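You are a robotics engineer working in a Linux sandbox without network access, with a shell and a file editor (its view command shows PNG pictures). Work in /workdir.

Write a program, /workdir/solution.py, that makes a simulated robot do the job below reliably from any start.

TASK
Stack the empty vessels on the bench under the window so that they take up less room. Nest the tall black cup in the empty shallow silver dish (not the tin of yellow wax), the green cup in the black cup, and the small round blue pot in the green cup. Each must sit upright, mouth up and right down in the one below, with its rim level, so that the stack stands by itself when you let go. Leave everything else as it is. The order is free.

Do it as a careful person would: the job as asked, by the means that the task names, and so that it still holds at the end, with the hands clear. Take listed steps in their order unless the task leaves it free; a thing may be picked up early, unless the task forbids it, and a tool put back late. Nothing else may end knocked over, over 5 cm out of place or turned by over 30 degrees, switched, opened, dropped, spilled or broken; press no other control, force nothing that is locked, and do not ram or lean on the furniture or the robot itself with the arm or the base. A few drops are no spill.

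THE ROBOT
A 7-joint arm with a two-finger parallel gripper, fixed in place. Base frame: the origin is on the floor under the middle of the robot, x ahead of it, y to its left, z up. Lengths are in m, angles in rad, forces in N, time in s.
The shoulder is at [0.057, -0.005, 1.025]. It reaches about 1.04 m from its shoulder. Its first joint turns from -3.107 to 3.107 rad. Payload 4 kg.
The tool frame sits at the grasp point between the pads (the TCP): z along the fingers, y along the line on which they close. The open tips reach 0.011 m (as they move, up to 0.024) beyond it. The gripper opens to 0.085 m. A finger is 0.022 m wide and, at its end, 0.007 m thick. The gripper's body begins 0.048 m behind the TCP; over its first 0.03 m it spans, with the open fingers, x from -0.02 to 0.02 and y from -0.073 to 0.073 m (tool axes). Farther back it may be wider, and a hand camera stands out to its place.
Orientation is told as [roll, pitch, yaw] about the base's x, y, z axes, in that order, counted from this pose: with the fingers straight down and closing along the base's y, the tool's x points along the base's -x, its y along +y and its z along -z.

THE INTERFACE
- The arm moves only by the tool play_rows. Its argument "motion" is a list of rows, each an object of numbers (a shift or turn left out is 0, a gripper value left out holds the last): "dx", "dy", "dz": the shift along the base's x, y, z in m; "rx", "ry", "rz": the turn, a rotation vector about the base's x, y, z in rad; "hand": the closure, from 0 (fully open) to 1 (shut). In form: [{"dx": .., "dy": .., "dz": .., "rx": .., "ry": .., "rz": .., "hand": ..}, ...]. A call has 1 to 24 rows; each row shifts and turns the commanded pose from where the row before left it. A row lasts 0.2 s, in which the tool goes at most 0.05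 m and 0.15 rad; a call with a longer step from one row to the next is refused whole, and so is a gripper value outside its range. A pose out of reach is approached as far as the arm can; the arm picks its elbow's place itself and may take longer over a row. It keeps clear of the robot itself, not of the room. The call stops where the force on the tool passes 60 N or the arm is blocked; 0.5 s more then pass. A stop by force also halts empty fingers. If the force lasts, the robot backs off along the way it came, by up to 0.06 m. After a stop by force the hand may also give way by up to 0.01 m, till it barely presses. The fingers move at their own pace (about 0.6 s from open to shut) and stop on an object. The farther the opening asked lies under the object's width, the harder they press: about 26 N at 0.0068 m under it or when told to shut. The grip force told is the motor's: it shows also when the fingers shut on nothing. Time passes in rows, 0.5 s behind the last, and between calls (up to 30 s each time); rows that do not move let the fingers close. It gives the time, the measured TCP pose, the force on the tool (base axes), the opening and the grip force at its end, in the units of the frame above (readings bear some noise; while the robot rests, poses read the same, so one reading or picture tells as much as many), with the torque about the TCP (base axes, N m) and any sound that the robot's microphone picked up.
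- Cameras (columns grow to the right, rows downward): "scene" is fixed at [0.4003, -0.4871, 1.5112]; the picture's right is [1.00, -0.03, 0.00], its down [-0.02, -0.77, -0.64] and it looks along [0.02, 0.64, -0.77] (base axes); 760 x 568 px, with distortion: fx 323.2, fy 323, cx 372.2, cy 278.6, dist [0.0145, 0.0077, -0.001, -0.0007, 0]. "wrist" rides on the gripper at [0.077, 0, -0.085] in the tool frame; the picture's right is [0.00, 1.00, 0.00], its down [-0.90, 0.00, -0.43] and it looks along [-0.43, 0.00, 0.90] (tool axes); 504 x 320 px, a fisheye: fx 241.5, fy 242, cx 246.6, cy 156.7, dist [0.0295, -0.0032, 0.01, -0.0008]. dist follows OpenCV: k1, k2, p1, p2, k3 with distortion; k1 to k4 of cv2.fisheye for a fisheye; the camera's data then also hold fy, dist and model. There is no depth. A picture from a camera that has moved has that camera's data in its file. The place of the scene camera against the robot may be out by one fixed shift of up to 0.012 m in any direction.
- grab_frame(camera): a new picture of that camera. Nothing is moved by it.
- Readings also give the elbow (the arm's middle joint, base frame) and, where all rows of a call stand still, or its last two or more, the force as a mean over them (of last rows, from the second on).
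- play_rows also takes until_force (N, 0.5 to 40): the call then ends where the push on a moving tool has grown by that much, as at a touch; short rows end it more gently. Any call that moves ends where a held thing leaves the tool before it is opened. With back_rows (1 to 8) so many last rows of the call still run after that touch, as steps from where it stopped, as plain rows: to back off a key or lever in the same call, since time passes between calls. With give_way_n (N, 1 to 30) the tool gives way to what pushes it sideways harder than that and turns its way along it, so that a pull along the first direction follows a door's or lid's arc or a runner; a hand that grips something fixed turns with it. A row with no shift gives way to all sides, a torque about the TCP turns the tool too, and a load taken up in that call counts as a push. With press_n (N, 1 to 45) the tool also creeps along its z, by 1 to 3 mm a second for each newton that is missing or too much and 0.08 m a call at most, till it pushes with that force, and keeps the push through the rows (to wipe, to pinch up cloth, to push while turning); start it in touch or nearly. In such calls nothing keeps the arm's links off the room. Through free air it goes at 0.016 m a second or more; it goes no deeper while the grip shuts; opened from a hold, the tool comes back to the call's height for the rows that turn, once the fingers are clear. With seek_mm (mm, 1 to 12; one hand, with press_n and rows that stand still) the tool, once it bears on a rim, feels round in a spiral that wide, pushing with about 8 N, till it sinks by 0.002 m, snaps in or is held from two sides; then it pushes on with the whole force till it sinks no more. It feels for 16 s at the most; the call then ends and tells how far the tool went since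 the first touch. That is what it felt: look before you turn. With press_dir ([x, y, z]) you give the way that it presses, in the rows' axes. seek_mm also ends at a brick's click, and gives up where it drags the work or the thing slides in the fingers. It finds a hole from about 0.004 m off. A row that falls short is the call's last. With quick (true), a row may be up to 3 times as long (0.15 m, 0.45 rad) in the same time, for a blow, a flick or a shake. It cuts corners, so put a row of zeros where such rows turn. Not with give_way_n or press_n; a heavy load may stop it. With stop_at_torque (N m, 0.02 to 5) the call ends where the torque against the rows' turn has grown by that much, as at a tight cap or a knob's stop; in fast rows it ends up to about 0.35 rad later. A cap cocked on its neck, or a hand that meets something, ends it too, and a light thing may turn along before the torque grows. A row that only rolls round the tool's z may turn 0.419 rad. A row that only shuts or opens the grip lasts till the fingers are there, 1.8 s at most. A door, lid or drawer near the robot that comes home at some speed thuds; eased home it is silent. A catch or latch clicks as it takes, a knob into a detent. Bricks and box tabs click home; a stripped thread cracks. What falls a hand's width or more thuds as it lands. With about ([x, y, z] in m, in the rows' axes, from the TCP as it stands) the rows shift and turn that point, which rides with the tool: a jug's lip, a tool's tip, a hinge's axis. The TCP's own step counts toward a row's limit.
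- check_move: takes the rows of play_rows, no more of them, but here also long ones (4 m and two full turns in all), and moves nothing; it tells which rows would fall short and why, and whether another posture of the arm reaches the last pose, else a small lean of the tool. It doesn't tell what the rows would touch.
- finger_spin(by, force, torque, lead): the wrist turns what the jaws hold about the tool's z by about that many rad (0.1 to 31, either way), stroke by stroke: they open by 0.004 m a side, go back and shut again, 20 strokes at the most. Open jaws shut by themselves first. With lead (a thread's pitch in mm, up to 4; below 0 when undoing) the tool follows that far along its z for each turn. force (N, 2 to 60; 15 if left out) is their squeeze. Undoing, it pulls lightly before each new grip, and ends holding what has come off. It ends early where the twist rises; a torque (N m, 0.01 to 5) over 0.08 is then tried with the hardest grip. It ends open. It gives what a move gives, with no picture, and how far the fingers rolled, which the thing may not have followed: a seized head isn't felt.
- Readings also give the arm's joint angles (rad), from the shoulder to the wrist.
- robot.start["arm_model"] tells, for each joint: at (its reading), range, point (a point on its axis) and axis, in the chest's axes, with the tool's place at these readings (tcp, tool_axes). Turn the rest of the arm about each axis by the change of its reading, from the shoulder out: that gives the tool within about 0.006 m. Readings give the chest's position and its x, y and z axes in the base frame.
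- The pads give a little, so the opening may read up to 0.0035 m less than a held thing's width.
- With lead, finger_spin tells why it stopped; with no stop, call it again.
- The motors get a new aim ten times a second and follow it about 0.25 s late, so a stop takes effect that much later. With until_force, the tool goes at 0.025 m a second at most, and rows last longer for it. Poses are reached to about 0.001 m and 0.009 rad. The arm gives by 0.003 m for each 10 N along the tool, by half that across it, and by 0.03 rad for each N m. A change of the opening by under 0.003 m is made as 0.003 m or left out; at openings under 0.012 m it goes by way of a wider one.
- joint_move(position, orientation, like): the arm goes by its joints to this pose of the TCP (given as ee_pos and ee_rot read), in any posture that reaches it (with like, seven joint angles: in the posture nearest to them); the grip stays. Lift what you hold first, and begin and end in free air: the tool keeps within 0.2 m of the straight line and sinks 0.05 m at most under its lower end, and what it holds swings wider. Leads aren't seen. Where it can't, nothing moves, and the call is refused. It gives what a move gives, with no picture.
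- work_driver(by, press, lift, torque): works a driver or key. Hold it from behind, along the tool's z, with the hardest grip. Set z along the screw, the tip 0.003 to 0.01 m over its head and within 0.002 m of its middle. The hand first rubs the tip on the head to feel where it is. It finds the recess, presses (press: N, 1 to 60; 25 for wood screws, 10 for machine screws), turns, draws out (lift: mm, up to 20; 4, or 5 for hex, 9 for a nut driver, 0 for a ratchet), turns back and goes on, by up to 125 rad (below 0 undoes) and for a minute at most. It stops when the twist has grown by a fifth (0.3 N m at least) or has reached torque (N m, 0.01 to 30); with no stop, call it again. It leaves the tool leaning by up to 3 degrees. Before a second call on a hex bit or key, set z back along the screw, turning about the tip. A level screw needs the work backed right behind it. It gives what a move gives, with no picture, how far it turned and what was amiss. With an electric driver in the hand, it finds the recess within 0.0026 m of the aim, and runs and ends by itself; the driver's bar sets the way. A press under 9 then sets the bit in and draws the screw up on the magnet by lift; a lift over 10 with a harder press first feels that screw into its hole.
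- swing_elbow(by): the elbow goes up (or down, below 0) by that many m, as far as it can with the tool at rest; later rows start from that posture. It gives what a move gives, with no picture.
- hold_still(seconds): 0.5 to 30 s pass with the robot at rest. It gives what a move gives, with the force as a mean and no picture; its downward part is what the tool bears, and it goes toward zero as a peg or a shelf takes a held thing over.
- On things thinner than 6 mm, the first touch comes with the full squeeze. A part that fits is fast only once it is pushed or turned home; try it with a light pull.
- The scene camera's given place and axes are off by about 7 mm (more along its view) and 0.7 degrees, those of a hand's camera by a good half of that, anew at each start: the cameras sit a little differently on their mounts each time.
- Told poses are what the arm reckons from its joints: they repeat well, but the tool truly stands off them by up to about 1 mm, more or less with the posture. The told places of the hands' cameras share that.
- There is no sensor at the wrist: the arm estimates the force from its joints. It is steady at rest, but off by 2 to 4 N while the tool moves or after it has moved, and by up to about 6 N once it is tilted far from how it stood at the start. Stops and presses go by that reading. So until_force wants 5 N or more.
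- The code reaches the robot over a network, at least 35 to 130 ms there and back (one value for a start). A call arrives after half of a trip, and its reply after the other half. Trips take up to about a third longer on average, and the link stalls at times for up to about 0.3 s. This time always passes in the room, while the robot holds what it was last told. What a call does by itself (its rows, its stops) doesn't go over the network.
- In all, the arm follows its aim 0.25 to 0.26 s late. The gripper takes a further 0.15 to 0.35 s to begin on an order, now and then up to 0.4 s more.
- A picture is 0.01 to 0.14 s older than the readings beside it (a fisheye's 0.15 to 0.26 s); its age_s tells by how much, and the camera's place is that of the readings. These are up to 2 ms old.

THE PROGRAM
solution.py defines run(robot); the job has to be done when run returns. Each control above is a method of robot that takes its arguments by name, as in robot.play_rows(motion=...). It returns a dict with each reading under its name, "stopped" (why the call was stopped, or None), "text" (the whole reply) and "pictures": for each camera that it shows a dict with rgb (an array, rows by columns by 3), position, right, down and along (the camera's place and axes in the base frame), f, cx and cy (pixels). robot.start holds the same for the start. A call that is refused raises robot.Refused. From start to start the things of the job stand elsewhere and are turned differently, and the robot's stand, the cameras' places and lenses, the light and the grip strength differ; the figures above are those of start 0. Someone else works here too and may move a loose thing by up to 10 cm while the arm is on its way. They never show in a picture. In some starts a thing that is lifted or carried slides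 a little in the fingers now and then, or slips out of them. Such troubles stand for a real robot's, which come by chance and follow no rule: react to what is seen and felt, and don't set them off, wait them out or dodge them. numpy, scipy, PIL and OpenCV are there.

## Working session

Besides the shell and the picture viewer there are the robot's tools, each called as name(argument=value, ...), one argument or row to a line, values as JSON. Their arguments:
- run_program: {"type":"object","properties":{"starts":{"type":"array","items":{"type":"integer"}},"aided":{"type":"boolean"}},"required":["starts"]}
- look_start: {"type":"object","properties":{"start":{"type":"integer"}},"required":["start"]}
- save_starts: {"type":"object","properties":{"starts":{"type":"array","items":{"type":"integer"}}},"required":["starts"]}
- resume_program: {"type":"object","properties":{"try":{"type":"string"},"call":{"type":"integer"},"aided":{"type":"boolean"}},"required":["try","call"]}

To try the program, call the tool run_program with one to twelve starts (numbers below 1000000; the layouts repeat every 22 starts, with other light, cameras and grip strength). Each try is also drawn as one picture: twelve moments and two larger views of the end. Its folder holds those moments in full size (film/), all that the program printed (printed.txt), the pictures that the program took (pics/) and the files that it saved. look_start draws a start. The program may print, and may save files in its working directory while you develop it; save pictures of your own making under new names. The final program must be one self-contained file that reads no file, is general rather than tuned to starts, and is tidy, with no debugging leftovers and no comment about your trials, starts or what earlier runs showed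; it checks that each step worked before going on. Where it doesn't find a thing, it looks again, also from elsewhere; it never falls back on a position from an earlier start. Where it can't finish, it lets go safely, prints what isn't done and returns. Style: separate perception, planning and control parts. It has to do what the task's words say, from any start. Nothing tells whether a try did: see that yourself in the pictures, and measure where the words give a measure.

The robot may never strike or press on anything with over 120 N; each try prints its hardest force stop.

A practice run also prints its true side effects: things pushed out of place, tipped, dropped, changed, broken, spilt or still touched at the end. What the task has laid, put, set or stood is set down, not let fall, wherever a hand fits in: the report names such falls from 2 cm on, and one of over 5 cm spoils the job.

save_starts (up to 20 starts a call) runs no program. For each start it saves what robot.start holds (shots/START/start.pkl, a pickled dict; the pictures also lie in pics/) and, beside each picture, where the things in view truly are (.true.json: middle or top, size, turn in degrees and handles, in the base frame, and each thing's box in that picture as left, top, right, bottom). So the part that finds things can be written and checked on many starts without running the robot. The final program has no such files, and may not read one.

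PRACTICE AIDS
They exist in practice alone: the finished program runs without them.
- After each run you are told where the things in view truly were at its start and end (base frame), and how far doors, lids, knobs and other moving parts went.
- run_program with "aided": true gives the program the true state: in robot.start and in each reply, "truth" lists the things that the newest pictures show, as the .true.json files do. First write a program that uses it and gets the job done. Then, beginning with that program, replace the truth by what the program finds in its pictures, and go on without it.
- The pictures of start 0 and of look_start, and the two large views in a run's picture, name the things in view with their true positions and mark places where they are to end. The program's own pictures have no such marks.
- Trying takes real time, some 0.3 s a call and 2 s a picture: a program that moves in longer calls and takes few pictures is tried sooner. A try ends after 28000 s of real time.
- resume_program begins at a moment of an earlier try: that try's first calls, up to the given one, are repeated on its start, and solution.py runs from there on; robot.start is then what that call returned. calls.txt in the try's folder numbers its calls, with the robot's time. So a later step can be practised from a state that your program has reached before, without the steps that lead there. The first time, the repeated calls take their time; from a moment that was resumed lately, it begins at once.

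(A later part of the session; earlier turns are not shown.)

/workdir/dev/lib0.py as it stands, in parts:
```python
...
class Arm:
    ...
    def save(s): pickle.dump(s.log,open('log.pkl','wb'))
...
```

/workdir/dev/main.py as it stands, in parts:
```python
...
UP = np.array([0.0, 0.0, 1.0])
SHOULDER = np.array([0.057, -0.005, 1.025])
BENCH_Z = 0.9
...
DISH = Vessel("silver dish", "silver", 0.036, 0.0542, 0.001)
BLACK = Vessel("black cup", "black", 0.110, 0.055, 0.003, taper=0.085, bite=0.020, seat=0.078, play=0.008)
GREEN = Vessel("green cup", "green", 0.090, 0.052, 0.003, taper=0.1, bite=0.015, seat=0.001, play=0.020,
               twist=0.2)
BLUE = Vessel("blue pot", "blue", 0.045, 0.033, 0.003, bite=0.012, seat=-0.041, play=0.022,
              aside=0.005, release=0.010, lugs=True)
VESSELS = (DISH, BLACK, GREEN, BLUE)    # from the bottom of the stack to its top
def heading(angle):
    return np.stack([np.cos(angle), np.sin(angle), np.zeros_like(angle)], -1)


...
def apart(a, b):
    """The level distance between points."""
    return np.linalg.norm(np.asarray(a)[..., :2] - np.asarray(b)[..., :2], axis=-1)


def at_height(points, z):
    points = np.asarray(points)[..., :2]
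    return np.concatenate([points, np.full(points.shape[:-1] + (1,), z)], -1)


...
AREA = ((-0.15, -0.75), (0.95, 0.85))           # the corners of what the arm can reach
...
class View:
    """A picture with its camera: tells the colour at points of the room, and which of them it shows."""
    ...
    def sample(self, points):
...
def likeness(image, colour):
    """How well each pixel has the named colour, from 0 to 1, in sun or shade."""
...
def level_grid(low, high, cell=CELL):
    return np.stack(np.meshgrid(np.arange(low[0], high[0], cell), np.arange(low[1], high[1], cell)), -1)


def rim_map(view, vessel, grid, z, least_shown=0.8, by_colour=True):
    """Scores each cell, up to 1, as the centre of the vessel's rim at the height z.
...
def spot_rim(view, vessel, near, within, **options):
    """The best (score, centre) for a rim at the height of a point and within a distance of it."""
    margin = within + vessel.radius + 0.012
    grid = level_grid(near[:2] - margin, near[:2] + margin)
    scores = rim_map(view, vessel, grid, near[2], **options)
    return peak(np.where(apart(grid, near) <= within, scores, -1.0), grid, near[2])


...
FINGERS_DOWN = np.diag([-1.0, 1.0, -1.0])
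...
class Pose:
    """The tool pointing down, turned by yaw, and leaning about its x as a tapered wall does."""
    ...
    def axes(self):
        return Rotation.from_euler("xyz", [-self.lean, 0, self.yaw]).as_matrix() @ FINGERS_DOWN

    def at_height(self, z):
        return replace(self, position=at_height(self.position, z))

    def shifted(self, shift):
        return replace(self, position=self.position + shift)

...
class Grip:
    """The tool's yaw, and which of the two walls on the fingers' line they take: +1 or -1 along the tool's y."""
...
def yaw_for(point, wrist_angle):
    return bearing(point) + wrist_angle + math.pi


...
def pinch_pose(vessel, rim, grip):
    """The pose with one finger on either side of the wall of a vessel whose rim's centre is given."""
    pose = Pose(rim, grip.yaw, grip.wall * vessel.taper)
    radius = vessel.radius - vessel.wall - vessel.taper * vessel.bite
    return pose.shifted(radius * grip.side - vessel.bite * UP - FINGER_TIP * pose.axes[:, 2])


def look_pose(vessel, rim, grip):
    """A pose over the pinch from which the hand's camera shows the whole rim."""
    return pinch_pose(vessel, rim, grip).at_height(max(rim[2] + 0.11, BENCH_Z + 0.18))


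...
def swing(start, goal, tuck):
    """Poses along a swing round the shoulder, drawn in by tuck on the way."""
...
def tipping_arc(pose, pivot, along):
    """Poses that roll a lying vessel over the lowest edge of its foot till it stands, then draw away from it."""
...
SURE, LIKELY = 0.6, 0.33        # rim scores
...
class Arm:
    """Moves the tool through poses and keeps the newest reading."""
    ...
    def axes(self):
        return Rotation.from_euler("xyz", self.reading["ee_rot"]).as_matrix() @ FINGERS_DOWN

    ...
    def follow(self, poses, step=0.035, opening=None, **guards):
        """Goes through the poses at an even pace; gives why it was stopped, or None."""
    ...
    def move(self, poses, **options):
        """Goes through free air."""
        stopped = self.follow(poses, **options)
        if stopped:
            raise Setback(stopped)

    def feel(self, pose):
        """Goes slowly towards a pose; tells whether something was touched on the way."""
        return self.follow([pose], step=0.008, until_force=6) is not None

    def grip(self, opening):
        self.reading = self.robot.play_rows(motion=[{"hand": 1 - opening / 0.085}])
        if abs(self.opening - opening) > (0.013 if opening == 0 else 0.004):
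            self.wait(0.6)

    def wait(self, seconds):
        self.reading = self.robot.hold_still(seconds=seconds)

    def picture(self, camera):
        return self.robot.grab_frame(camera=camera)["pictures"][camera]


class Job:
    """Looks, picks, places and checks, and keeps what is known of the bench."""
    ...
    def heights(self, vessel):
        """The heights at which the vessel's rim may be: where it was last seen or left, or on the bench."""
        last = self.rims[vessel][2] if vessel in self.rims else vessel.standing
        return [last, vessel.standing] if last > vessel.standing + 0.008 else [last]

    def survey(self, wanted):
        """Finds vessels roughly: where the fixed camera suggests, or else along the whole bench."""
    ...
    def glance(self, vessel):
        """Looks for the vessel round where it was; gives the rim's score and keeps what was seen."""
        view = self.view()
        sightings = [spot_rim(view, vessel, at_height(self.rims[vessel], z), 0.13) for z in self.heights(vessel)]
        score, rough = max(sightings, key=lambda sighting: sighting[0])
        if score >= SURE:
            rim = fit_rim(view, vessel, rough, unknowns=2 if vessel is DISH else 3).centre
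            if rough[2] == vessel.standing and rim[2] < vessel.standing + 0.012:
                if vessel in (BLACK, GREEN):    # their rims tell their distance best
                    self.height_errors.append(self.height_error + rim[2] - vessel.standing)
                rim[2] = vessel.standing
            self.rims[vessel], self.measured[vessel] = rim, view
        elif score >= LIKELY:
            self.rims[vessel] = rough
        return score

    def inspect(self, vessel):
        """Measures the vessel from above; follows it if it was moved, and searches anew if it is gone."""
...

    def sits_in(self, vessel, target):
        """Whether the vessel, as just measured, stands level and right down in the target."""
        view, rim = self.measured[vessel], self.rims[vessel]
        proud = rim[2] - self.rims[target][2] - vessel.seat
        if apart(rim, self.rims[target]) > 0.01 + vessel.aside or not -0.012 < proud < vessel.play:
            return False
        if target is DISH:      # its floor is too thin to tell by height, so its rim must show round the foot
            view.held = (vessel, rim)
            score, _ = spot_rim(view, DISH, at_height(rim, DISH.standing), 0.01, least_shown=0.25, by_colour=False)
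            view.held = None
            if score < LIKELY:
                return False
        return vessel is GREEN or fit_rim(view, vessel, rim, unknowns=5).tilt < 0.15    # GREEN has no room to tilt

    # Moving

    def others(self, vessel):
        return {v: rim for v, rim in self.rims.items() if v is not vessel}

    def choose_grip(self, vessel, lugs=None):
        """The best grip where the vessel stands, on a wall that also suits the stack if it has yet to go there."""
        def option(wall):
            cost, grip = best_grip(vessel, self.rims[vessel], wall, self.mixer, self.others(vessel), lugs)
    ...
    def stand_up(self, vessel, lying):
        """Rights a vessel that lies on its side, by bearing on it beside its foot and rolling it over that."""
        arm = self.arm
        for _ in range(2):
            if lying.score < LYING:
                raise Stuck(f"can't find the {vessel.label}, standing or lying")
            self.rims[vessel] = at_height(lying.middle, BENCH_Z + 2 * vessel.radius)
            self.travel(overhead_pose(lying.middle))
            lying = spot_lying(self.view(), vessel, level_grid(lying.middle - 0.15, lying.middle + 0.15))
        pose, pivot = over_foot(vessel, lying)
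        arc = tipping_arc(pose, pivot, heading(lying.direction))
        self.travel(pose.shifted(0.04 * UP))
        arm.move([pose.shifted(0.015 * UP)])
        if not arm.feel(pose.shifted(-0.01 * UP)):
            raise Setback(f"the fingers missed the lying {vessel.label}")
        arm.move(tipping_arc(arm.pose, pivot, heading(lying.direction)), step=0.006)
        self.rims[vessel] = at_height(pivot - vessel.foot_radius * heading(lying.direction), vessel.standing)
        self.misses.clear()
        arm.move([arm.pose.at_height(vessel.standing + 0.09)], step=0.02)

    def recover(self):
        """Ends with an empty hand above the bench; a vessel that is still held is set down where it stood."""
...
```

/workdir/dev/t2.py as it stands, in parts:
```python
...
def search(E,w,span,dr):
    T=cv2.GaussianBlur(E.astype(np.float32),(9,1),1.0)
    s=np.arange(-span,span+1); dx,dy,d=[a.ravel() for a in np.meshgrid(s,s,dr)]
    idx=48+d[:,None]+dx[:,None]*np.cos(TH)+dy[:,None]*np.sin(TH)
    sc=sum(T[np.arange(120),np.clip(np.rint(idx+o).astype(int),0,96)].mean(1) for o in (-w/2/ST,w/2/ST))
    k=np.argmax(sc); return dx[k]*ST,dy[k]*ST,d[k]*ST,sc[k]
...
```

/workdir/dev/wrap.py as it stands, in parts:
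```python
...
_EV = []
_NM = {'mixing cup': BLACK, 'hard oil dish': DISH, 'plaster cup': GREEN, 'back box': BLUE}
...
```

```bash
cd /workdir && cat > dev/ev.sh <<'E'
grep -v "^  pic" runs/$1/events.txt | sed 's/F=.*q=\[.*\]//; s/{.*}//; s/(0.[0-9]*,)//; s/  */ /g' | cut -c1-${2:-150}
E
for r in 016_start45 016_start48 016_start2; do echo == $r; sh dev/ev.sh $r | grep -B1 -A1 "held thing"; done; echo; sh dev/ev.sh 016_start50 | tail -9; grep -h -A1 "^settle" runs/016_*/events.txt | grep -c settle;  sh dev/ev.sh 016_start52 | sed -n '/^settle/,/^inspect/p'
```

```text
== 016_start45
place ['green'] truth silver[0.248 0.279 0.936]/0 black[0.249 0.279 1.014]/0 green[0.249 0.278 1.014]/1 blue[ 0.584 -0.017 0.963]/4
 play_rows t=105.5 p=[0.4111, 0.1374, 0.9993] r=[0.005, 0.002, 3.089] gap=0.0 gf=32.7 stopped in row 10: the held thing left the tool; the commanded p
recover [] truth silver[0.248 0.279 0.936]/0 black[0.249 0.279 1.014]/0 green[0.249 0.278 1.014]/1 blue[0.456 0.103 0.946]/0
== 016_start48
place ['silver'] truth silver[0.354 0.329 0.936]/0 black[0.06 0.637 1.03 ]/0 green[0.503 0.243 0.99 ]/0 blue[0.576 0.071 0.946]/0
 play_rows t=39.0 p=[0.2417, 0.3805, 1.057] r=[-0.089, 0.002, -2.925] gap=0.0 gf=31.7 stopped in row 11: the held thing left the tool; the commanded p
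recover [] truth silver[0.354 0.329 0.936]/0 black[0.192 0.48 1.01 ]/0 green[0.503 0.243 0.99 ]/0 blue[0.576 0.071 0.946]/0
--
place ['green'] truth silver[0.355 0.329 0.936]/0 black[0.354 0.327 1.014]/0 green[0.355 0.327 1.014]/0 blue[0.576 0.07 0.963]/3
 play_rows t=108.4 p=[0.532, 0.1205, 0.9993] r=[-0.007, 0.004, 0.655] gap=0.0 gf=32.2 stopped in row 5: the held thing left the tool; the commanded po
recover [] truth silver[0.355 0.329 0.936]/0 black[0.354 0.327 1.014]/0 green[0.355 0.327 1.014]/0 blue[0.548 0.103 0.946]/0
== 016_start2
place ['green'] truth silver[0.468 0.404 0.936]/0 black[0.466 0.402 1.014]/0 green[0.466 0.402 1.014]/1 blue[ 0.688 -0.026 0.964]/4
 play_rows t=78.5 p=[0.6443, 0.0038, 1.0019] r=[0.011, 0.007, 2.614] gap=0.0 gf=36.6 stopped in row 4: the held thing left the tool; the commanded pos
recover [] truth silver[0.468 0.404 0.936]/0 black[0.466 0.402 1.014]/0 green[0.466 0.402 1.014]/1 blue[ 0.677 -0.038 0.946]/0
--
place ['green'] truth silver[0.468 0.404 0.936]/0 black[0.466 0.402 1.014]/0 green[0.466 0.402 1.014]/1 blue[ 0.674 -0.036 0.963]/4
 play_rows t=105.3 p=[0.5946, 0.1066, 1.0007] r=[0.007, 0.01, 2.897] gap=0.0 gf=36.0 stopped in row 8: the held thing left the tool; the commanded pos
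recover [] truth silver[0.468 0.404 0.936]/0 black[0.466 0.402 1.014]/0 green[0.466 0.402 1.014]/1 blue[0.624 0.043 0.946]/0
--
place ['green'] truth silver[0.468 0.404 0.936]/0 black[0.466 0.402 1.014]/0 green[0.466 0.402 1.014]/1 blue[0.628 0.045 0.963]/3
 play_rows t=129.8 p=[0.5525, 0.2615, 1.0263] r=[-0.009, 0.0, 1.328] gap=0.0 gf=36.2 stopped in row 11: the held thing left the tool; the commanded po
recover [] truth silver[0.468 0.404 0.936]/0 black[0.466 0.402 1.014]/0 green[0.466 0.402 1.014]/1 blue[0.554 0.222 0.946]/0

 play_rows t=87.3 p=[0.4546, 0.4455, 1.0873] r=[0.002, 0.003, -2.754] gap=0.03 gf=0.0 
 spot_rim blue [0.4502 0.4726 0.9772] 0.86 err=[5.2 2.6 3.7] tilt=0
 spot_rim blue [0.4442 0.4746 0.945 ] 0.84 err=[ -0.8 4.6 -28.5] tilt=0
 fit_rim blue [0.4474 0.474 0.9748] 0.00 () err=[2.4 4. 1.3] tilt=0
 fit_rim blue [0.4529 0.473 0.9776] 0.23 () err=[7.9 3. 4.1] tilt=0
recover [] truth silver[0.44 0.468 0.936]/0 black[0.44 0.469 1.014]/0 green[0.44 0.469 1.014]/0 blue[0.445 0.47 0.973]/0
 play_rows t=88.2 p=[0.4546, 0.4455, 1.0872] r=[0.002, 0.003, -2.754] gap=0.03 gf=0.0 
 play_rows t=88.9 p=[0.4546, 0.4455, 1.0872] r=[0.002, 0.003, -2.754] gap=0.03 gf=0.0 
 play_rows t=91.9 p=[0.2621, 0.2281, 1.0875] r=[-0.002, -0.002, -2.772] gap=0.03 gf=0.1 
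6
settle [] truth silver[0.565 0.024 0.936]/0 black[0.566 0.021 1.014]/0 green[0.567 0.021 1.03 ]/1 blue[ 0.474 -0.308 0.946]/0
 play_rows t=72.2 p=[0.5839, -0.0239, 1.039] r=[0.096, -0.005, 0.396] gap=0.015 gf=0.0 
 play_rows t=73.0 p=[0.5862, -0.0243, 1.0429] r=[0.096, -0.005, 0.396] gap=0.015 gf=0.1 
 play_rows t=74.2 p=[0.5861, -0.0242, 1.0426] r=[0.096, -0.005, 0.396] gap=0.0051 gf=24.1 
 play_rows t=75.8 p=[0.5944, -0.0186, 1.0456] r=[0.096, 0.005, 0.595] gap=0.0051 gf=24.3 
 play_rows t=77.0 p=[0.5943, -0.0185, 1.0459] r=[0.096, 0.004, 0.593] gap=0.015 gf=0.1 
 play_rows t=78.0 p=[0.5946, -0.0173, 1.0428] r=[0.096, 0.005, 0.593] gap=0.015 gf=0.0 
 play_rows t=79.2 p=[0.5947, -0.0175, 1.043] r=[0.096, 0.003, 0.602] gap=0.0 gf=20.9 
let_go [] truth silver[0.564 0.024 0.936]/0 black[0.566 0.022 1.014]/0 green[0.566 0.023 1.014]/0 blue[ 0.474 -0.308 0.946]/0
 play_rows t=80.4 p=[0.5947, -0.0175, 1.043] r=[0.096, 0.003, 0.602] gap=0.015 gf=0.1 
 play_rows t=81.8 p=[0.5944, -0.0176, 1.107] r=[0.096, -0.003, 0.602] gap=0.015 gf=0.1 
inspect ['green'] truth silver[0.564 0.024 0.936]/0 black[0.566 0.022 1.014]/0 green[0.566 0.023 1.014]/0 blue[ 0.474 -0.308 0.946]/0
```

```bash
cd /workdir && sh dev/ev.sh 016_start2 | grep -B9 "row 4: the held" ; grep " 7[5-8]\.. s" runs/016_start2/calls.txt; cat > dev/exp3.py <<'E'

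def run(robot):
    arm = Arm(robot)
    def tell(tag):
        rep = robot.grab_frame(camera='wrist'); t = rep['truth']; t = t['things'] if isinstance(t, dict) else t
        x = [x for x in t if x['name'] == 'back box'][0]; r = arm.reading
        print(tag, r['clock'], r['finger_gap'], r['grasp_force'], (r['stopped'] or '')[:40], np.round(1000 * (np.array(x['centre']) - arm.position) @ arm.axes), x['tilt'])
    p = arm.pose; tell('start')
    a = p.at_height(1.0); b = Pose(np.array([0.55, 0.22, 1.0]), p.yaw + 0.9)
    for i in range(4):
        for g in (swing(a, b, 0), swing(b, a, 0)):
            s = arm.follow(g, step=0.028); tell(i)
            if s: return
E
cat dev/main.py dev/exp3.py > solution.py
```

```text
 fit_rim blue [ 0.6895 -0.0234 0.9474] 0.00 () err=[0.5 4.6 1.9] tilt=0
 play_rows t=73.0 p=[0.6723, -0.0482, 0.9818] r=[-0.003, 0.0, 2.515] gap=0.0299 gf=0.1 
 play_rows t=74.6 p=[0.6724, -0.0466, 0.955] r=[0.003, -0.003, 2.508] gap=0.0299 gf=0.1 
 play_rows t=76.1 p=[0.6728, -0.0459, 0.9568] r=[-0.003, -0.003, 2.51] gap=0.0059 gf=43.4 
 play_rows t=77.1 p=[0.6711, -0.0486, 0.9755] r=[0.005, -0.004, 2.508] gap=0.0059 gf=44.0 
 spot_rim blue [ 0.6888 -0.0172 0.9635] 0.95 err=[ 0.8 8.8 -1. ] tilt=4
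 fit_rim blue [ 0.6886 -0.016 0.9603] 0.00 () err=[ 0.6 10. -4.2] tilt=4
 fit_rim blue [ 0.6886 -0.0156 0.9603] 0.02 () err=[ 0.6 10.4 -4.2] tilt=4
place ['green'] truth silver[0.468 0.404 0.936]/0 black[0.466 0.402 1.014]/0 green[0.466 0.402 1.014]/1 blue[ 0.688 -0.026 0.964]/4
 play_rows t=78.5 p=[0.6443, 0.0038, 1.0019] r=[0.011, 0.007, 2.614] gap=0.0 gf=36.6 stopped in row 4: the held thing left the tool; the commanded pos
56 76.1 s play_rows
57 77.1 s play_rows
58 77.2 s grab_frame
59 78.5 s play_rows
```

resume_program(
  try="016_start2",
  call=57,
  aided=true,
)

```text
start 2: the program ran to its end; ended at 79 s after 3 calls; force stops 0; side effects: none; picture: runs/017_start2/film.png
truly, at the start (base frame, m): mixing cup middle [0.359, 0.295, 0.955], turned 42.0 degrees; hard oil dish middle [0.467, 0.404, 0.918], turned -31.0 degrees; plaster cup middle [0.67, 0.116, 0.945], turned 40.0 degrees; back box middle [0.689, -0.028, 0.923], turned 105.0 degrees
truly, at the end (base frame, m): mixing cup middle [0.466, 0.402, 0.959], turned 42.0 degrees; hard oil dish middle [0.468, 0.404, 0.918], turned -30.0 degrees; plaster cup middle [0.466, 0.402, 0.969], turned 68.0 degrees; back box middle [0.677, -0.031, 0.923], turned 113.0 degrees; wax sponge middle [0.813, 0.163, 0.916]; pencil marked board middle [0.841, -0.134, 0.909], turned -46.0 degrees; sanding block middle [0.955, -0.007, 0.915], turned -40.0 degrees; oil brush middle [0.658, 0.318, 0.908], turned -41.0 degrees; glass cleaner spray middle [0.955, 0.276, 1.035], turned -45.0 degrees; open wax tin middle [0.786, 0.376, 0.914], turned -45.0 degrees; glass cleaner spray trigger middle [0.929, 0.302, 1.125], turned to -0.0 degrees (shut 0.0, open 20.0); glass shelf middle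 [1.082, 0.092, 0.903], turned -45.0 degrees
truly, parts that move: mixer paddle turns from 0 (shut) to 360 (open) degrees: 0 at the start, 0 to 0 on the way, 0 at the end; filler mixer speed dial turns from 0 (shut) to 150 (open) degrees: 0 at the start, 0 to 0 on the way, 0 at the end; glass cleaner spray trigger turns from 0 (shut) to 20 (open) degrees: -0 at the start, -0 to -0 on the way, -0 at the end
start 77.1 0.0059 43.3  [  0. -28.  33.] 4
0 78.4 0.0 36.4 stopped in row 3: the held thing left th [29. 20. 77.] 0
```

```bash
cd /workdir && sed -i "s/    p = arm.pose; tell('start')/    p = arm.pose; tell('start')\n    for i in range(6): arm.wait(0.5); tell('still')/" dev/exp3.py && cat dev/main.py dev/exp3.py > solution.py
```

```text
(no output)
```

resume_program(
  try="016_start2",
  call=57,
  aided=true,
)

```text
start 2: the program ran to its end; ended at 104 s after 27 calls; force stops 0; side effects: none; picture: runs/018_start2/film.png
truly, at the start (base frame, m): mixing cup middle [0.359, 0.295, 0.955], turned 42.0 degrees; hard oil dish middle [0.467, 0.404, 0.918], turned -31.0 degrees; plaster cup middle [0.67, 0.116, 0.945], turned 40.0 degrees; back box middle [0.689, -0.028, 0.923], turned 105.0 degrees
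truly, at the end (base frame, m): mixing cup middle [0.466, 0.402, 0.959], turned 42.0 degrees; hard oil dish middle [0.468, 0.404, 0.918], turned -30.0 degrees; plaster cup middle [0.466, 0.402, 0.969], turned 68.0 degrees; back box middle [0.667, -0.009, 0.923], turned 127.0 degrees; wax sponge middle [0.813, 0.163, 0.916]; pencil marked board middle [0.841, -0.134, 0.909], turned -46.0 degrees; oil brush middle [0.658, 0.318, 0.908], turned -41.0 degrees; sanding block middle [0.955, -0.007, 0.915], turned -40.0 degrees; open wax tin middle [0.786, 0.376, 0.914], turned -45.0 degrees; glass cleaner spray middle [0.955, 0.276, 1.035], turned -45.0 degrees; glass cleaner spray trigger middle [0.929, 0.302, 1.125], turned to -0.0 degrees (shut 0.0, open 20.0); glass shelf middle [1.082, 0.092, 0.903], turned -45.0 degrees
truly, parts that move: glass cleaner spray trigger turns from 0 (shut) to 20 (open) degrees: -0 at the start, -0 to -0 on the way, -0 at the end; filler mixer speed dial turns from 0 (shut) to 150 (open) degrees: 0 at the start, 0 to 0 on the way, 0 at the end
start 77.1 0.0059 43.3  [  0. -28.  33.] 4
still 78.3 0.0059 43.4  [ -0. -28.  34.] 4
still 79.6 0.0059 43.4  [ -0. -28.  34.] 4
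still 80.8 0.0059 43.1  [ -0. -28.  34.] 4
still 82.0 0.0059 43.2  [ -0. -28.  34.] 4
still 83.3 0.0059 43.0  [ -0. -28.  34.] 4
still 84.5 0.0059 42.7  [ -0. -28.  34.] 4
0 87.7 0.0059 42.7  [ -0. -28.  35.] 4
0 90.7 0.0059 43.0  [ -0. -28.  34.] 4
1 93.6 0.0059 43.1  [ -1. -28.  35.] 4
1 96.6 0.0059 42.8  [ -1. -28.  36.] 4
2 99.5 0.0053 42.3  [ -1. -29.  34.] 4
2 102.7 0.0048 42.3  [  0. -28.  35.] 4
3 104.1 0.0 36.6 stopped in row 4: the held thing left th [36. 41. 78.] 0
```

```bash
cd /workdir && python3 - <<'E'
s=open('dev/main.py').read()
old=s[s.index("    def sits_in(self"):s.index("    # Moving")]
new='''    def sits_in(self, vessel, target):
        """Whether the vessel, whose level rim was just measured, stands right down in the target."""
        view, rim = self.measured[vessel], self.rims[vessel]
        proud = rim[2] - self.rims[target][2] - vessel.seat
        if apart(rim, self.rims[target]) > 0.01 + vessel.aside or not -0.012 < proud < vessel.play:
            return False
        if target is not DISH:
            return True
        view.held = (vessel, rim)   # the dish's floor is too thin to tell by height: its rim must show round the foot
        return spot_rim(view, DISH, at_height(rim, DISH.standing), 0.01, least_shown=0.25, by_colour=False)[0] >= LIKELY

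'''
s=s.replace(old,new)
s=s.replace('''        view = self.view()
        sightings = [spot_rim(view, vessel, at_height(self.rims[vessel], z), 0.13) for z in self.heights(vessel)]
        score, rough = max(sightings, key=lambda sighting: sighting[0])
''','''        view, expected = self.view(), self.rims[vessel]
        sightings = [spot_rim(view, vessel, at_height(expected, z), 0.13) for z in self.heights(vessel)]
        score, rough = sightings[0]
        if score < SURE or apart(rough, expected) > 0.025:
            score, rough = max(sightings, key=lambda sighting: sighting[0])
''')
s=s.replace("        arc = tipping_arc(pose, pivot, heading(lying.direction))\n","")
open('dev/main.py','w').write(s)
E
cat > dev/exp4.py <<'E'

_sl = spot_lying
def spot_lying(view, v, grid):
    r = _sl(view, v, grid)
    _EV.append(f"    lying {r.score:.2f} {None if r.middle is None else np.round(r.middle, 4)} {r.direction and round(math.degrees(r.direction) % 360)}")
    return r
def _run(robot):
    job = Job(robot); arm = job.arm
    job.survey(VESSELS)
    def tell(tag, v):
        arm.picture('scene'); arm.picture('wrist')
        t = [robot.truth[n] for n, w in _NM.items() if w is v][0]
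        print(tag, v.colour, t['centre'], t['tilt'], t['yaw'])
    for v, wa, wall in TRIALS:
        try:
            job.inspect(v)
            rim = job.rims[v]; grip = Grip(yaw_for(rim, wa), wall); pinch = pinch_pose(v, rim, grip)
            arm.move([look_pose(v, rim, grip), pinch.shifted(-0.05 * pinch.axes[:, 2])]); arm.feel(pinch); arm.grip(0)
            d = heading(grip.yaw); axis = np.cross(UP, d)
            about = at_height(rim + v.foot_radius * d, BENCH_Z) - arm.position
            rows = [dict(dz=0.004)] + [dict(rx=0.11 * axis[0], ry=0.11 * axis[1])] * (9 if v is not BLUE else 11)
            arm.reading = robot.play_rows(motion=rows, about=list(map(float, about)))
            arm.grip(0.02)
            back = -0.03 * arm.axes[:, 2]
            arm.reading = robot.play_rows(motion=[dict(dx=back[0], dy=back[1], dz=back[2])] * 3 + [dict(dz=0.02, rx=-0.11 * axis[0], ry=-0.11 * axis[1])] * 4 + [dict(rx=-0.11 * axis[0], ry=-0.11 * axis[1])] * 5)
            arm.wait(1.5); tell(f'laid {round(math.degrees(grip.yaw) % 360)}', v)
            job.inspect(v); tell('after', v)
        except (Setback, Stuck) as e:
            print('trouble', e); job.recover(); tell('after', v)
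E
(cat dev/main.py dev/wrap.py dev/exp4.py; echo "TRIALS=[(GREEN,-1.57,1),(GREEN,-0.3,1)]") > solution.py
```

```text
(no output)
```

run_program(
  starts=[49],
  aided=true,
)

```text
start 49: the program ran to its end; ended at 298 s after 229 calls; force stops 0; side effects: trowel tub tipped; picture: runs/019_start49/film.png
truly, at the start (base frame, m): mixing cup middle [0.406, 0.197, 0.955], turned -31.0 degrees; hard oil dish middle [0.611, 0.111, 0.918], turned -6.0 degrees; plaster cup middle [0.475, -0.105, 0.945], turned 24.0 degrees; back box middle [0.438, -0.387, 0.923], turned -19.0 degrees; mixer paddle middle [0.63, 0.3, 1.172], turned to 0.0 degrees (shut 0.0, open 360.0); filler mixer head middle [0.659, 0.3, 1.394], slid to 0.0 (shut 0.0, open 0.17); filler mixer speed dial middle [0.72, 0.222, 0.98], turned to 0.0 degrees (shut 0.0, open 150.0)
truly, at the end (base frame, m): mixing cup middle [0.406, 0.197, 0.955], turned -31.0 degrees; hard oil dish middle [0.611, 0.111, 0.918], turned -6.0 degrees; plaster cup middle [0.498, 0.035, 0.947], turned -22.0 degrees; back box middle [0.438, -0.387, 0.923], turned -19.0 degrees
truly, parts that move: mixer paddle turns from 0 (shut) to 360 (open) degrees: 0 at the start, 0 to 0 on the way, 0 at the end; filler mixer head slides from 0 (shut) to 170 (open) mm: 0 at the start, 0 to 0 on the way, 0 at the end; filler mixer speed dial turns from 0 (shut) to 150 (open) degrees: 0 at the start, 0 to 0 on the way, 0 at the end; glass cleaner spray trigger turns from 0 (shut) to 20 (open) degrees: -0 at the start, -0 to -0 on the way, -0 at the end
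laid 77 green [0.498, 0.035, 0.947] 84 -22.0
trouble can't make out the green cup
after green [0.498, 0.035, 0.947] 84 -22.0
trouble can't make out the green cup
after green [0.498, 0.035, 0.947] 84 -22.0
t 297.8 pics 108
```

```bash
cd /workdir && sh dev/ev.sh 019_start49 | grep -v play_rows | sed -n 4,24p | cut -c1-110; python3 - <<'E'
import pickle,numpy as np
from PIL import Image
L=pickle.load(open('runs/019_start49/log.pkl','rb'))
print([(k,x['tag']) for k,x in enumerate(L)][4:22])
E
```

```text
 spot_rim green [ 0.474 -0.106 0.99 ] 0.82 err=[-1. -1. 0.] tilt=0
 fit_rim green [ 0.4792 -0.1035 0.9768] 0.00 () err=[ 4.2 1.5 -13.2] tilt=0
 hold_still t=45.2 p=[0.4625, 0.0821, 1.1232] r=[-0.098, 0.0, 1.346] gap=0.0199 gf=0.1 
inspect ['green'] truth silver[0.611 0.111 0.936]/0 black[0.406 0.197 1.01 ]/0 green[0.498 0.035 0.992]/84 blu
 spot_rim green [ 0.4772 -0.0075 0.99 ] 0.19 err=[-20.8 -42.5 -2. ] tilt=84
survey [] truth silver[0.611 0.111 0.936]/0 black[0.406 0.197 1.01 ]/0 green[0.498 0.035 0.992]/84 blue[ 0.438
 -> black[0.4 0.196 1.01 ] green[ 0.574 -0.33 0.99 ] blue[ 0.436 -0.382 0.945] silver[0.604 0.112 0.936]
 spot_rim green [ 0.622 -0.384 0.99 ] 0.45 err=[ 124. -419. -2.] tilt=84
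 spot_rim green [ 0.62 -0.378 0.99 ] 0.48 err=[ 122. -413. -2.] tilt=84
survey [] truth silver[0.611 0.111 0.936]/0 black[0.406 0.197 1.01 ]/0 green[0.498 0.035 0.992]/84 blue[ 0.438
 -> black[0.4 0.196 1.01 ] green[ 0.554 -0.342 0.99 ] blue[ 0.436 -0.382 0.945] silver[0.604 0.112 0.936]
 spot_rim green [ 0.616 -0.384 0.99 ] 0.40 err=[ 118. -419. -2.] tilt=84
 spot_rim green [ 0.62 -0.374 0.99 ] 0.48 err=[ 122. -409. -2.] tilt=84
survey [] truth silver[0.611 0.111 0.936]/0 black[0.406 0.197 1.01 ]/0 green[0.498 0.035 0.992]/84 blue[ 0.438
 -> black[0.4 0.196 1.01 ] green[ 0.556 -0.344 0.99 ] blue[ 0.436 -0.382 0.945] silver[0.604 0.112 0.936]
 spot_rim green [ 0.612 -0.378 0.99 ] 0.38 err=[ 114. -413. -2.] tilt=84
 spot_rim green [ 0.612 -0.376 0.99 ] 0.49 err=[ 114. -411. -2.] tilt=84
survey [] truth silver[0.611 0.111 0.936]/0 black[0.406 0.197 1.01 ]/0 green[0.498 0.035 0.992]/84 blue[ 0.438
 -> black[0.4 0.196 1.01 ] green[ 0.556 -0.342 0.99 ] blue[ 0.436 -0.382 0.945] silver[0.604 0.112 0.936]
recover [] truth silver[0.611 0.111 0.936]/0 black[0.406 0.197 1.01 ]/0 green[0.498 0.035 0.992]/84 blue[ 0.43
inspect ['green'] truth silver[0.611 0.111 0.936]/0 black[0.406 0.197 1.01 ]/0 green[0.498 0.035 0.992]/84 blu
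[(4, 'sweep survey'), (5, 'sweep survey'), (6, 'glance inspect'), (7, 'tell _run'), (8, 'tell _run'), (9, 'glance inspect'), (10, 'survey inspect'), (11, 'sweep survey'), (12, 'sweep survey'), (13, 'glance inspect'), (14, 'glance inspect'), (15, 'survey inspect'), (16, 'sweep survey'), (17, 'sweep survey'), (18, 'sweep survey'), (19, 'sweep survey'), (20, 'sweep survey'), (21, 'sweep survey')]
```

```bash
cd /workdir && cat > dev/t7.py <<'E'
import sys; sys.path.insert(0,'dev')
from main import *
import pickle,glob
NM={'mixing cup': BLACK, 'hard oil dish': DISH, 'plaster cup': GREEN, 'back box': BLUE}
def mkview(x,he=0):
    axes=Rotation.from_euler('xyz',x['rot']).as_matrix()@FINGERS_DOWN
    return View(x['pic'],(x['p'],axes,x['gap']),he)
def one(f):
    L=pickle.load(open(f,'rb')); grid=level_grid(*AREA); out=[]
    S=[]
    for x in L[1:]:
        if 'sweep' not in x['tag']: break
        S.append(x)
    T=S[-1]['truth']; V=[mkview(x) for x in S]
    for n,v in NM.items():
        if n not in T: continue
        c=np.array(T[n]['centre']); near=apart(grid,c)<0.025; ok=(apart(grid,SHOULDER)>0.22)&(apart(grid,SHOULDER)<0.85)
        m=np.max([rim_map(w,v,grid,v.standing) for w in V],0)
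        ly=max(spot_lying(w,v,grid).score for w in V) if v is not DISH else 0
        out.append((v.colour,m[near].max(),m[ok&(apart(grid,c)>0.05)].max(),ly))
    return out
if __name__=='__main__':
    from multiprocessing import Pool
    R=sum(Pool(8).map(one,sorted(glob.glob('runs/01[0126]_*/log.pkl'))),[])
    for c in ('silver','black','green','blue'):
        a=np.array([r[1:] for r in R if r[0]==c]); print(c,len(a),'true low',np.sort(a[:,0])[:4].round(2),'false high',np.sort(a[:,1])[-4:].round(2),'lying high',np.sort(a[:,2])[-4:].round(2))
E
nproc; time python3 dev/t7.py; grep -h "fit_rim" runs/016_*/events.txt | grep -v unknowns | python3 -c "
import sys,re,numpy as np,collections
d=collections.defaultdict(list)
for l in sys.stdin:
    e=np.array(re.search(r'err=\[(.*)\]',l)[1].split(),float)
    if abs(e[:2]).max()<20: d[l.split()[1]].append(e[2])
for k,v in d.items(): print(k,len(v),np.sort(v)[[0,1,2,3,-3,-2,-1]])"
```

```text
2
silver 26 true low [0.82 0.83 0.84 0.85] false high [0.68 0.69 0.69 0.71] lying high [0. 0. 0. 0.]
black 26 true low [0.61 0.82 0.83 0.84] false high [0.63 0.64 0.65 0.66] lying high [0.9  0.91 0.91 0.93]
green 26 true low [0.83 0.84 0.84 0.87] false high [0.67 0.67 0.69 0.7 ] lying high [0.9  0.9  0.9  0.91]
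blue 26 true low [0.83 0.84 0.84 0.85] false high [0.55 0.56 0.57 0.58] lying high [0.88 0.88 0.88 0.88]
black 13 [-1.3 -1.3 -1.1 -0.7  1.2  1.5  1.8]
green 12 [-3.4 -1.9 -1.1 -1.   1.3  1.6  1.9]
blue 17 [-4.2 -3.5 -3.4 -3.1 -0.7 -0.2  0.1]
real	1m29.686s
user	2m26.222s
sys	0m6.133s
```

```bash
cd /workdir && cat > dev/t8.py <<'E'
from t7 import *
import time
grid=level_grid(*AREA)
for r,ks in (('019_start49',[8,9,11,12,13,14,16,17,18,19,20,21]),('012_start45',[19,21,22,23,24,26,27]),('011_start2',range(20,34))):
    L=pickle.load(open(f'runs/{r}/log.pkl','rb'))
    for k in ks:
        x=L[k]
        if x['cam']!='wrist': continue
        t=x['truth']['plaster cup']; t0=time.time()
        l=spot_lying(mkview(x),GREEN,grid)
        if l.middle is not None and t['tilt']>50: print(r,k,x['tag'][:6],f'{l.score:.3f}',np.round(1000*(l.middle-t['centre'])),round(math.degrees(l.direction)%360),t['yaw'],f'{time.time()-t0:.1f}s')
E
cd dev && sed -i "s#'runs/#'/workdir/runs/#" t7.py t8.py && python3 t8.py
```

```text
019_start49 8 tell _ 0.691 [-6.  2.  1.] 267 -22.0 0.2s
019_start49 9 glance 0.685 [-5.  2.  1.] 245 -22.0 0.1s
019_start49 16 sweep  0.666 [-16.   1.   1.] 96 -22.0 0.1s
019_start49 17 sweep  0.625 [-19.   5.   1.] 89 -22.0 0.1s
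019_start49 18 sweep  0.462 [ 272. -418.    1.] 260 -22.0 0.1s
019_start49 21 sweep  0.623 [-18.   3.   1.] 90 -22.0 0.1s
012_start45 19 glance 0.981 [-0.  3.  1.] 191 -84.0 0.2s
012_start45 21 sweep  0.950 [1. 3. 1.] 190 -84.0 0.2s
012_start45 22 sweep  0.964 [1. 5. 1.] 190 -84.0 0.2s
012_start45 23 glance 0.974 [-3.  1.  1.] 190 -84.0 0.1s
012_start45 24 glance 0.901 [2. 1. 1.] 190 -84.0 0.1s
012_start45 26 sweep  0.944 [1. 1. 1.] 190 -84.0 0.2s
012_start45 27 sweep  0.961 [1. 3. 1.] 189 -84.0 0.2s
011_start2 20 glance 0.970 [-2.  1.  1.] 201 99.0 0.1s
011_start2 22 sweep  0.808 [ 2. -3.  1.] 193 99.0 0.2s
011_start2 23 sweep  0.822 [1. 0. 1.] 193 99.0 0.1s
011_start2 27 sweep  0.608 [  7. -19.   1.] 337 99.0 0.1s
011_start2 28 sweep  0.813 [ 2. -3.  1.] 192 99.0 0.1s
011_start2 32 glance 0.828 [ 2. -0.  1.] 196 99.0 0.1s
```

```bash
cd /workdir/dev && cat > t9.py <<'E'
from t7 import *
from PIL import Image
ims=[]
for r,k in (('019_start49',9),('019_start49',17),('011_start2',23),('011_start2',32)):
    x=pickle.load(open(f'/workdir/runs/{r}/log.pkl','rb'))[k]; c=np.array(x['truth']['plaster cup']['centre'])
    g=level_grid(c-0.12,c+0.12,0.001); im,sh=mkview(x).sample(at_height(g,0.9475))
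    ims.append(np.vstack([im*(0.4+0.6*sh[...,None]),np.repeat(255*likeness(im,'green')[...,None],3,2)])[:480,:240])
Image.fromarray(np.hstack(ims).clip(0,255).astype(np.uint8)).save('/tmp/a.png')
E
python3 t9.py
```

```text
(no output)
```

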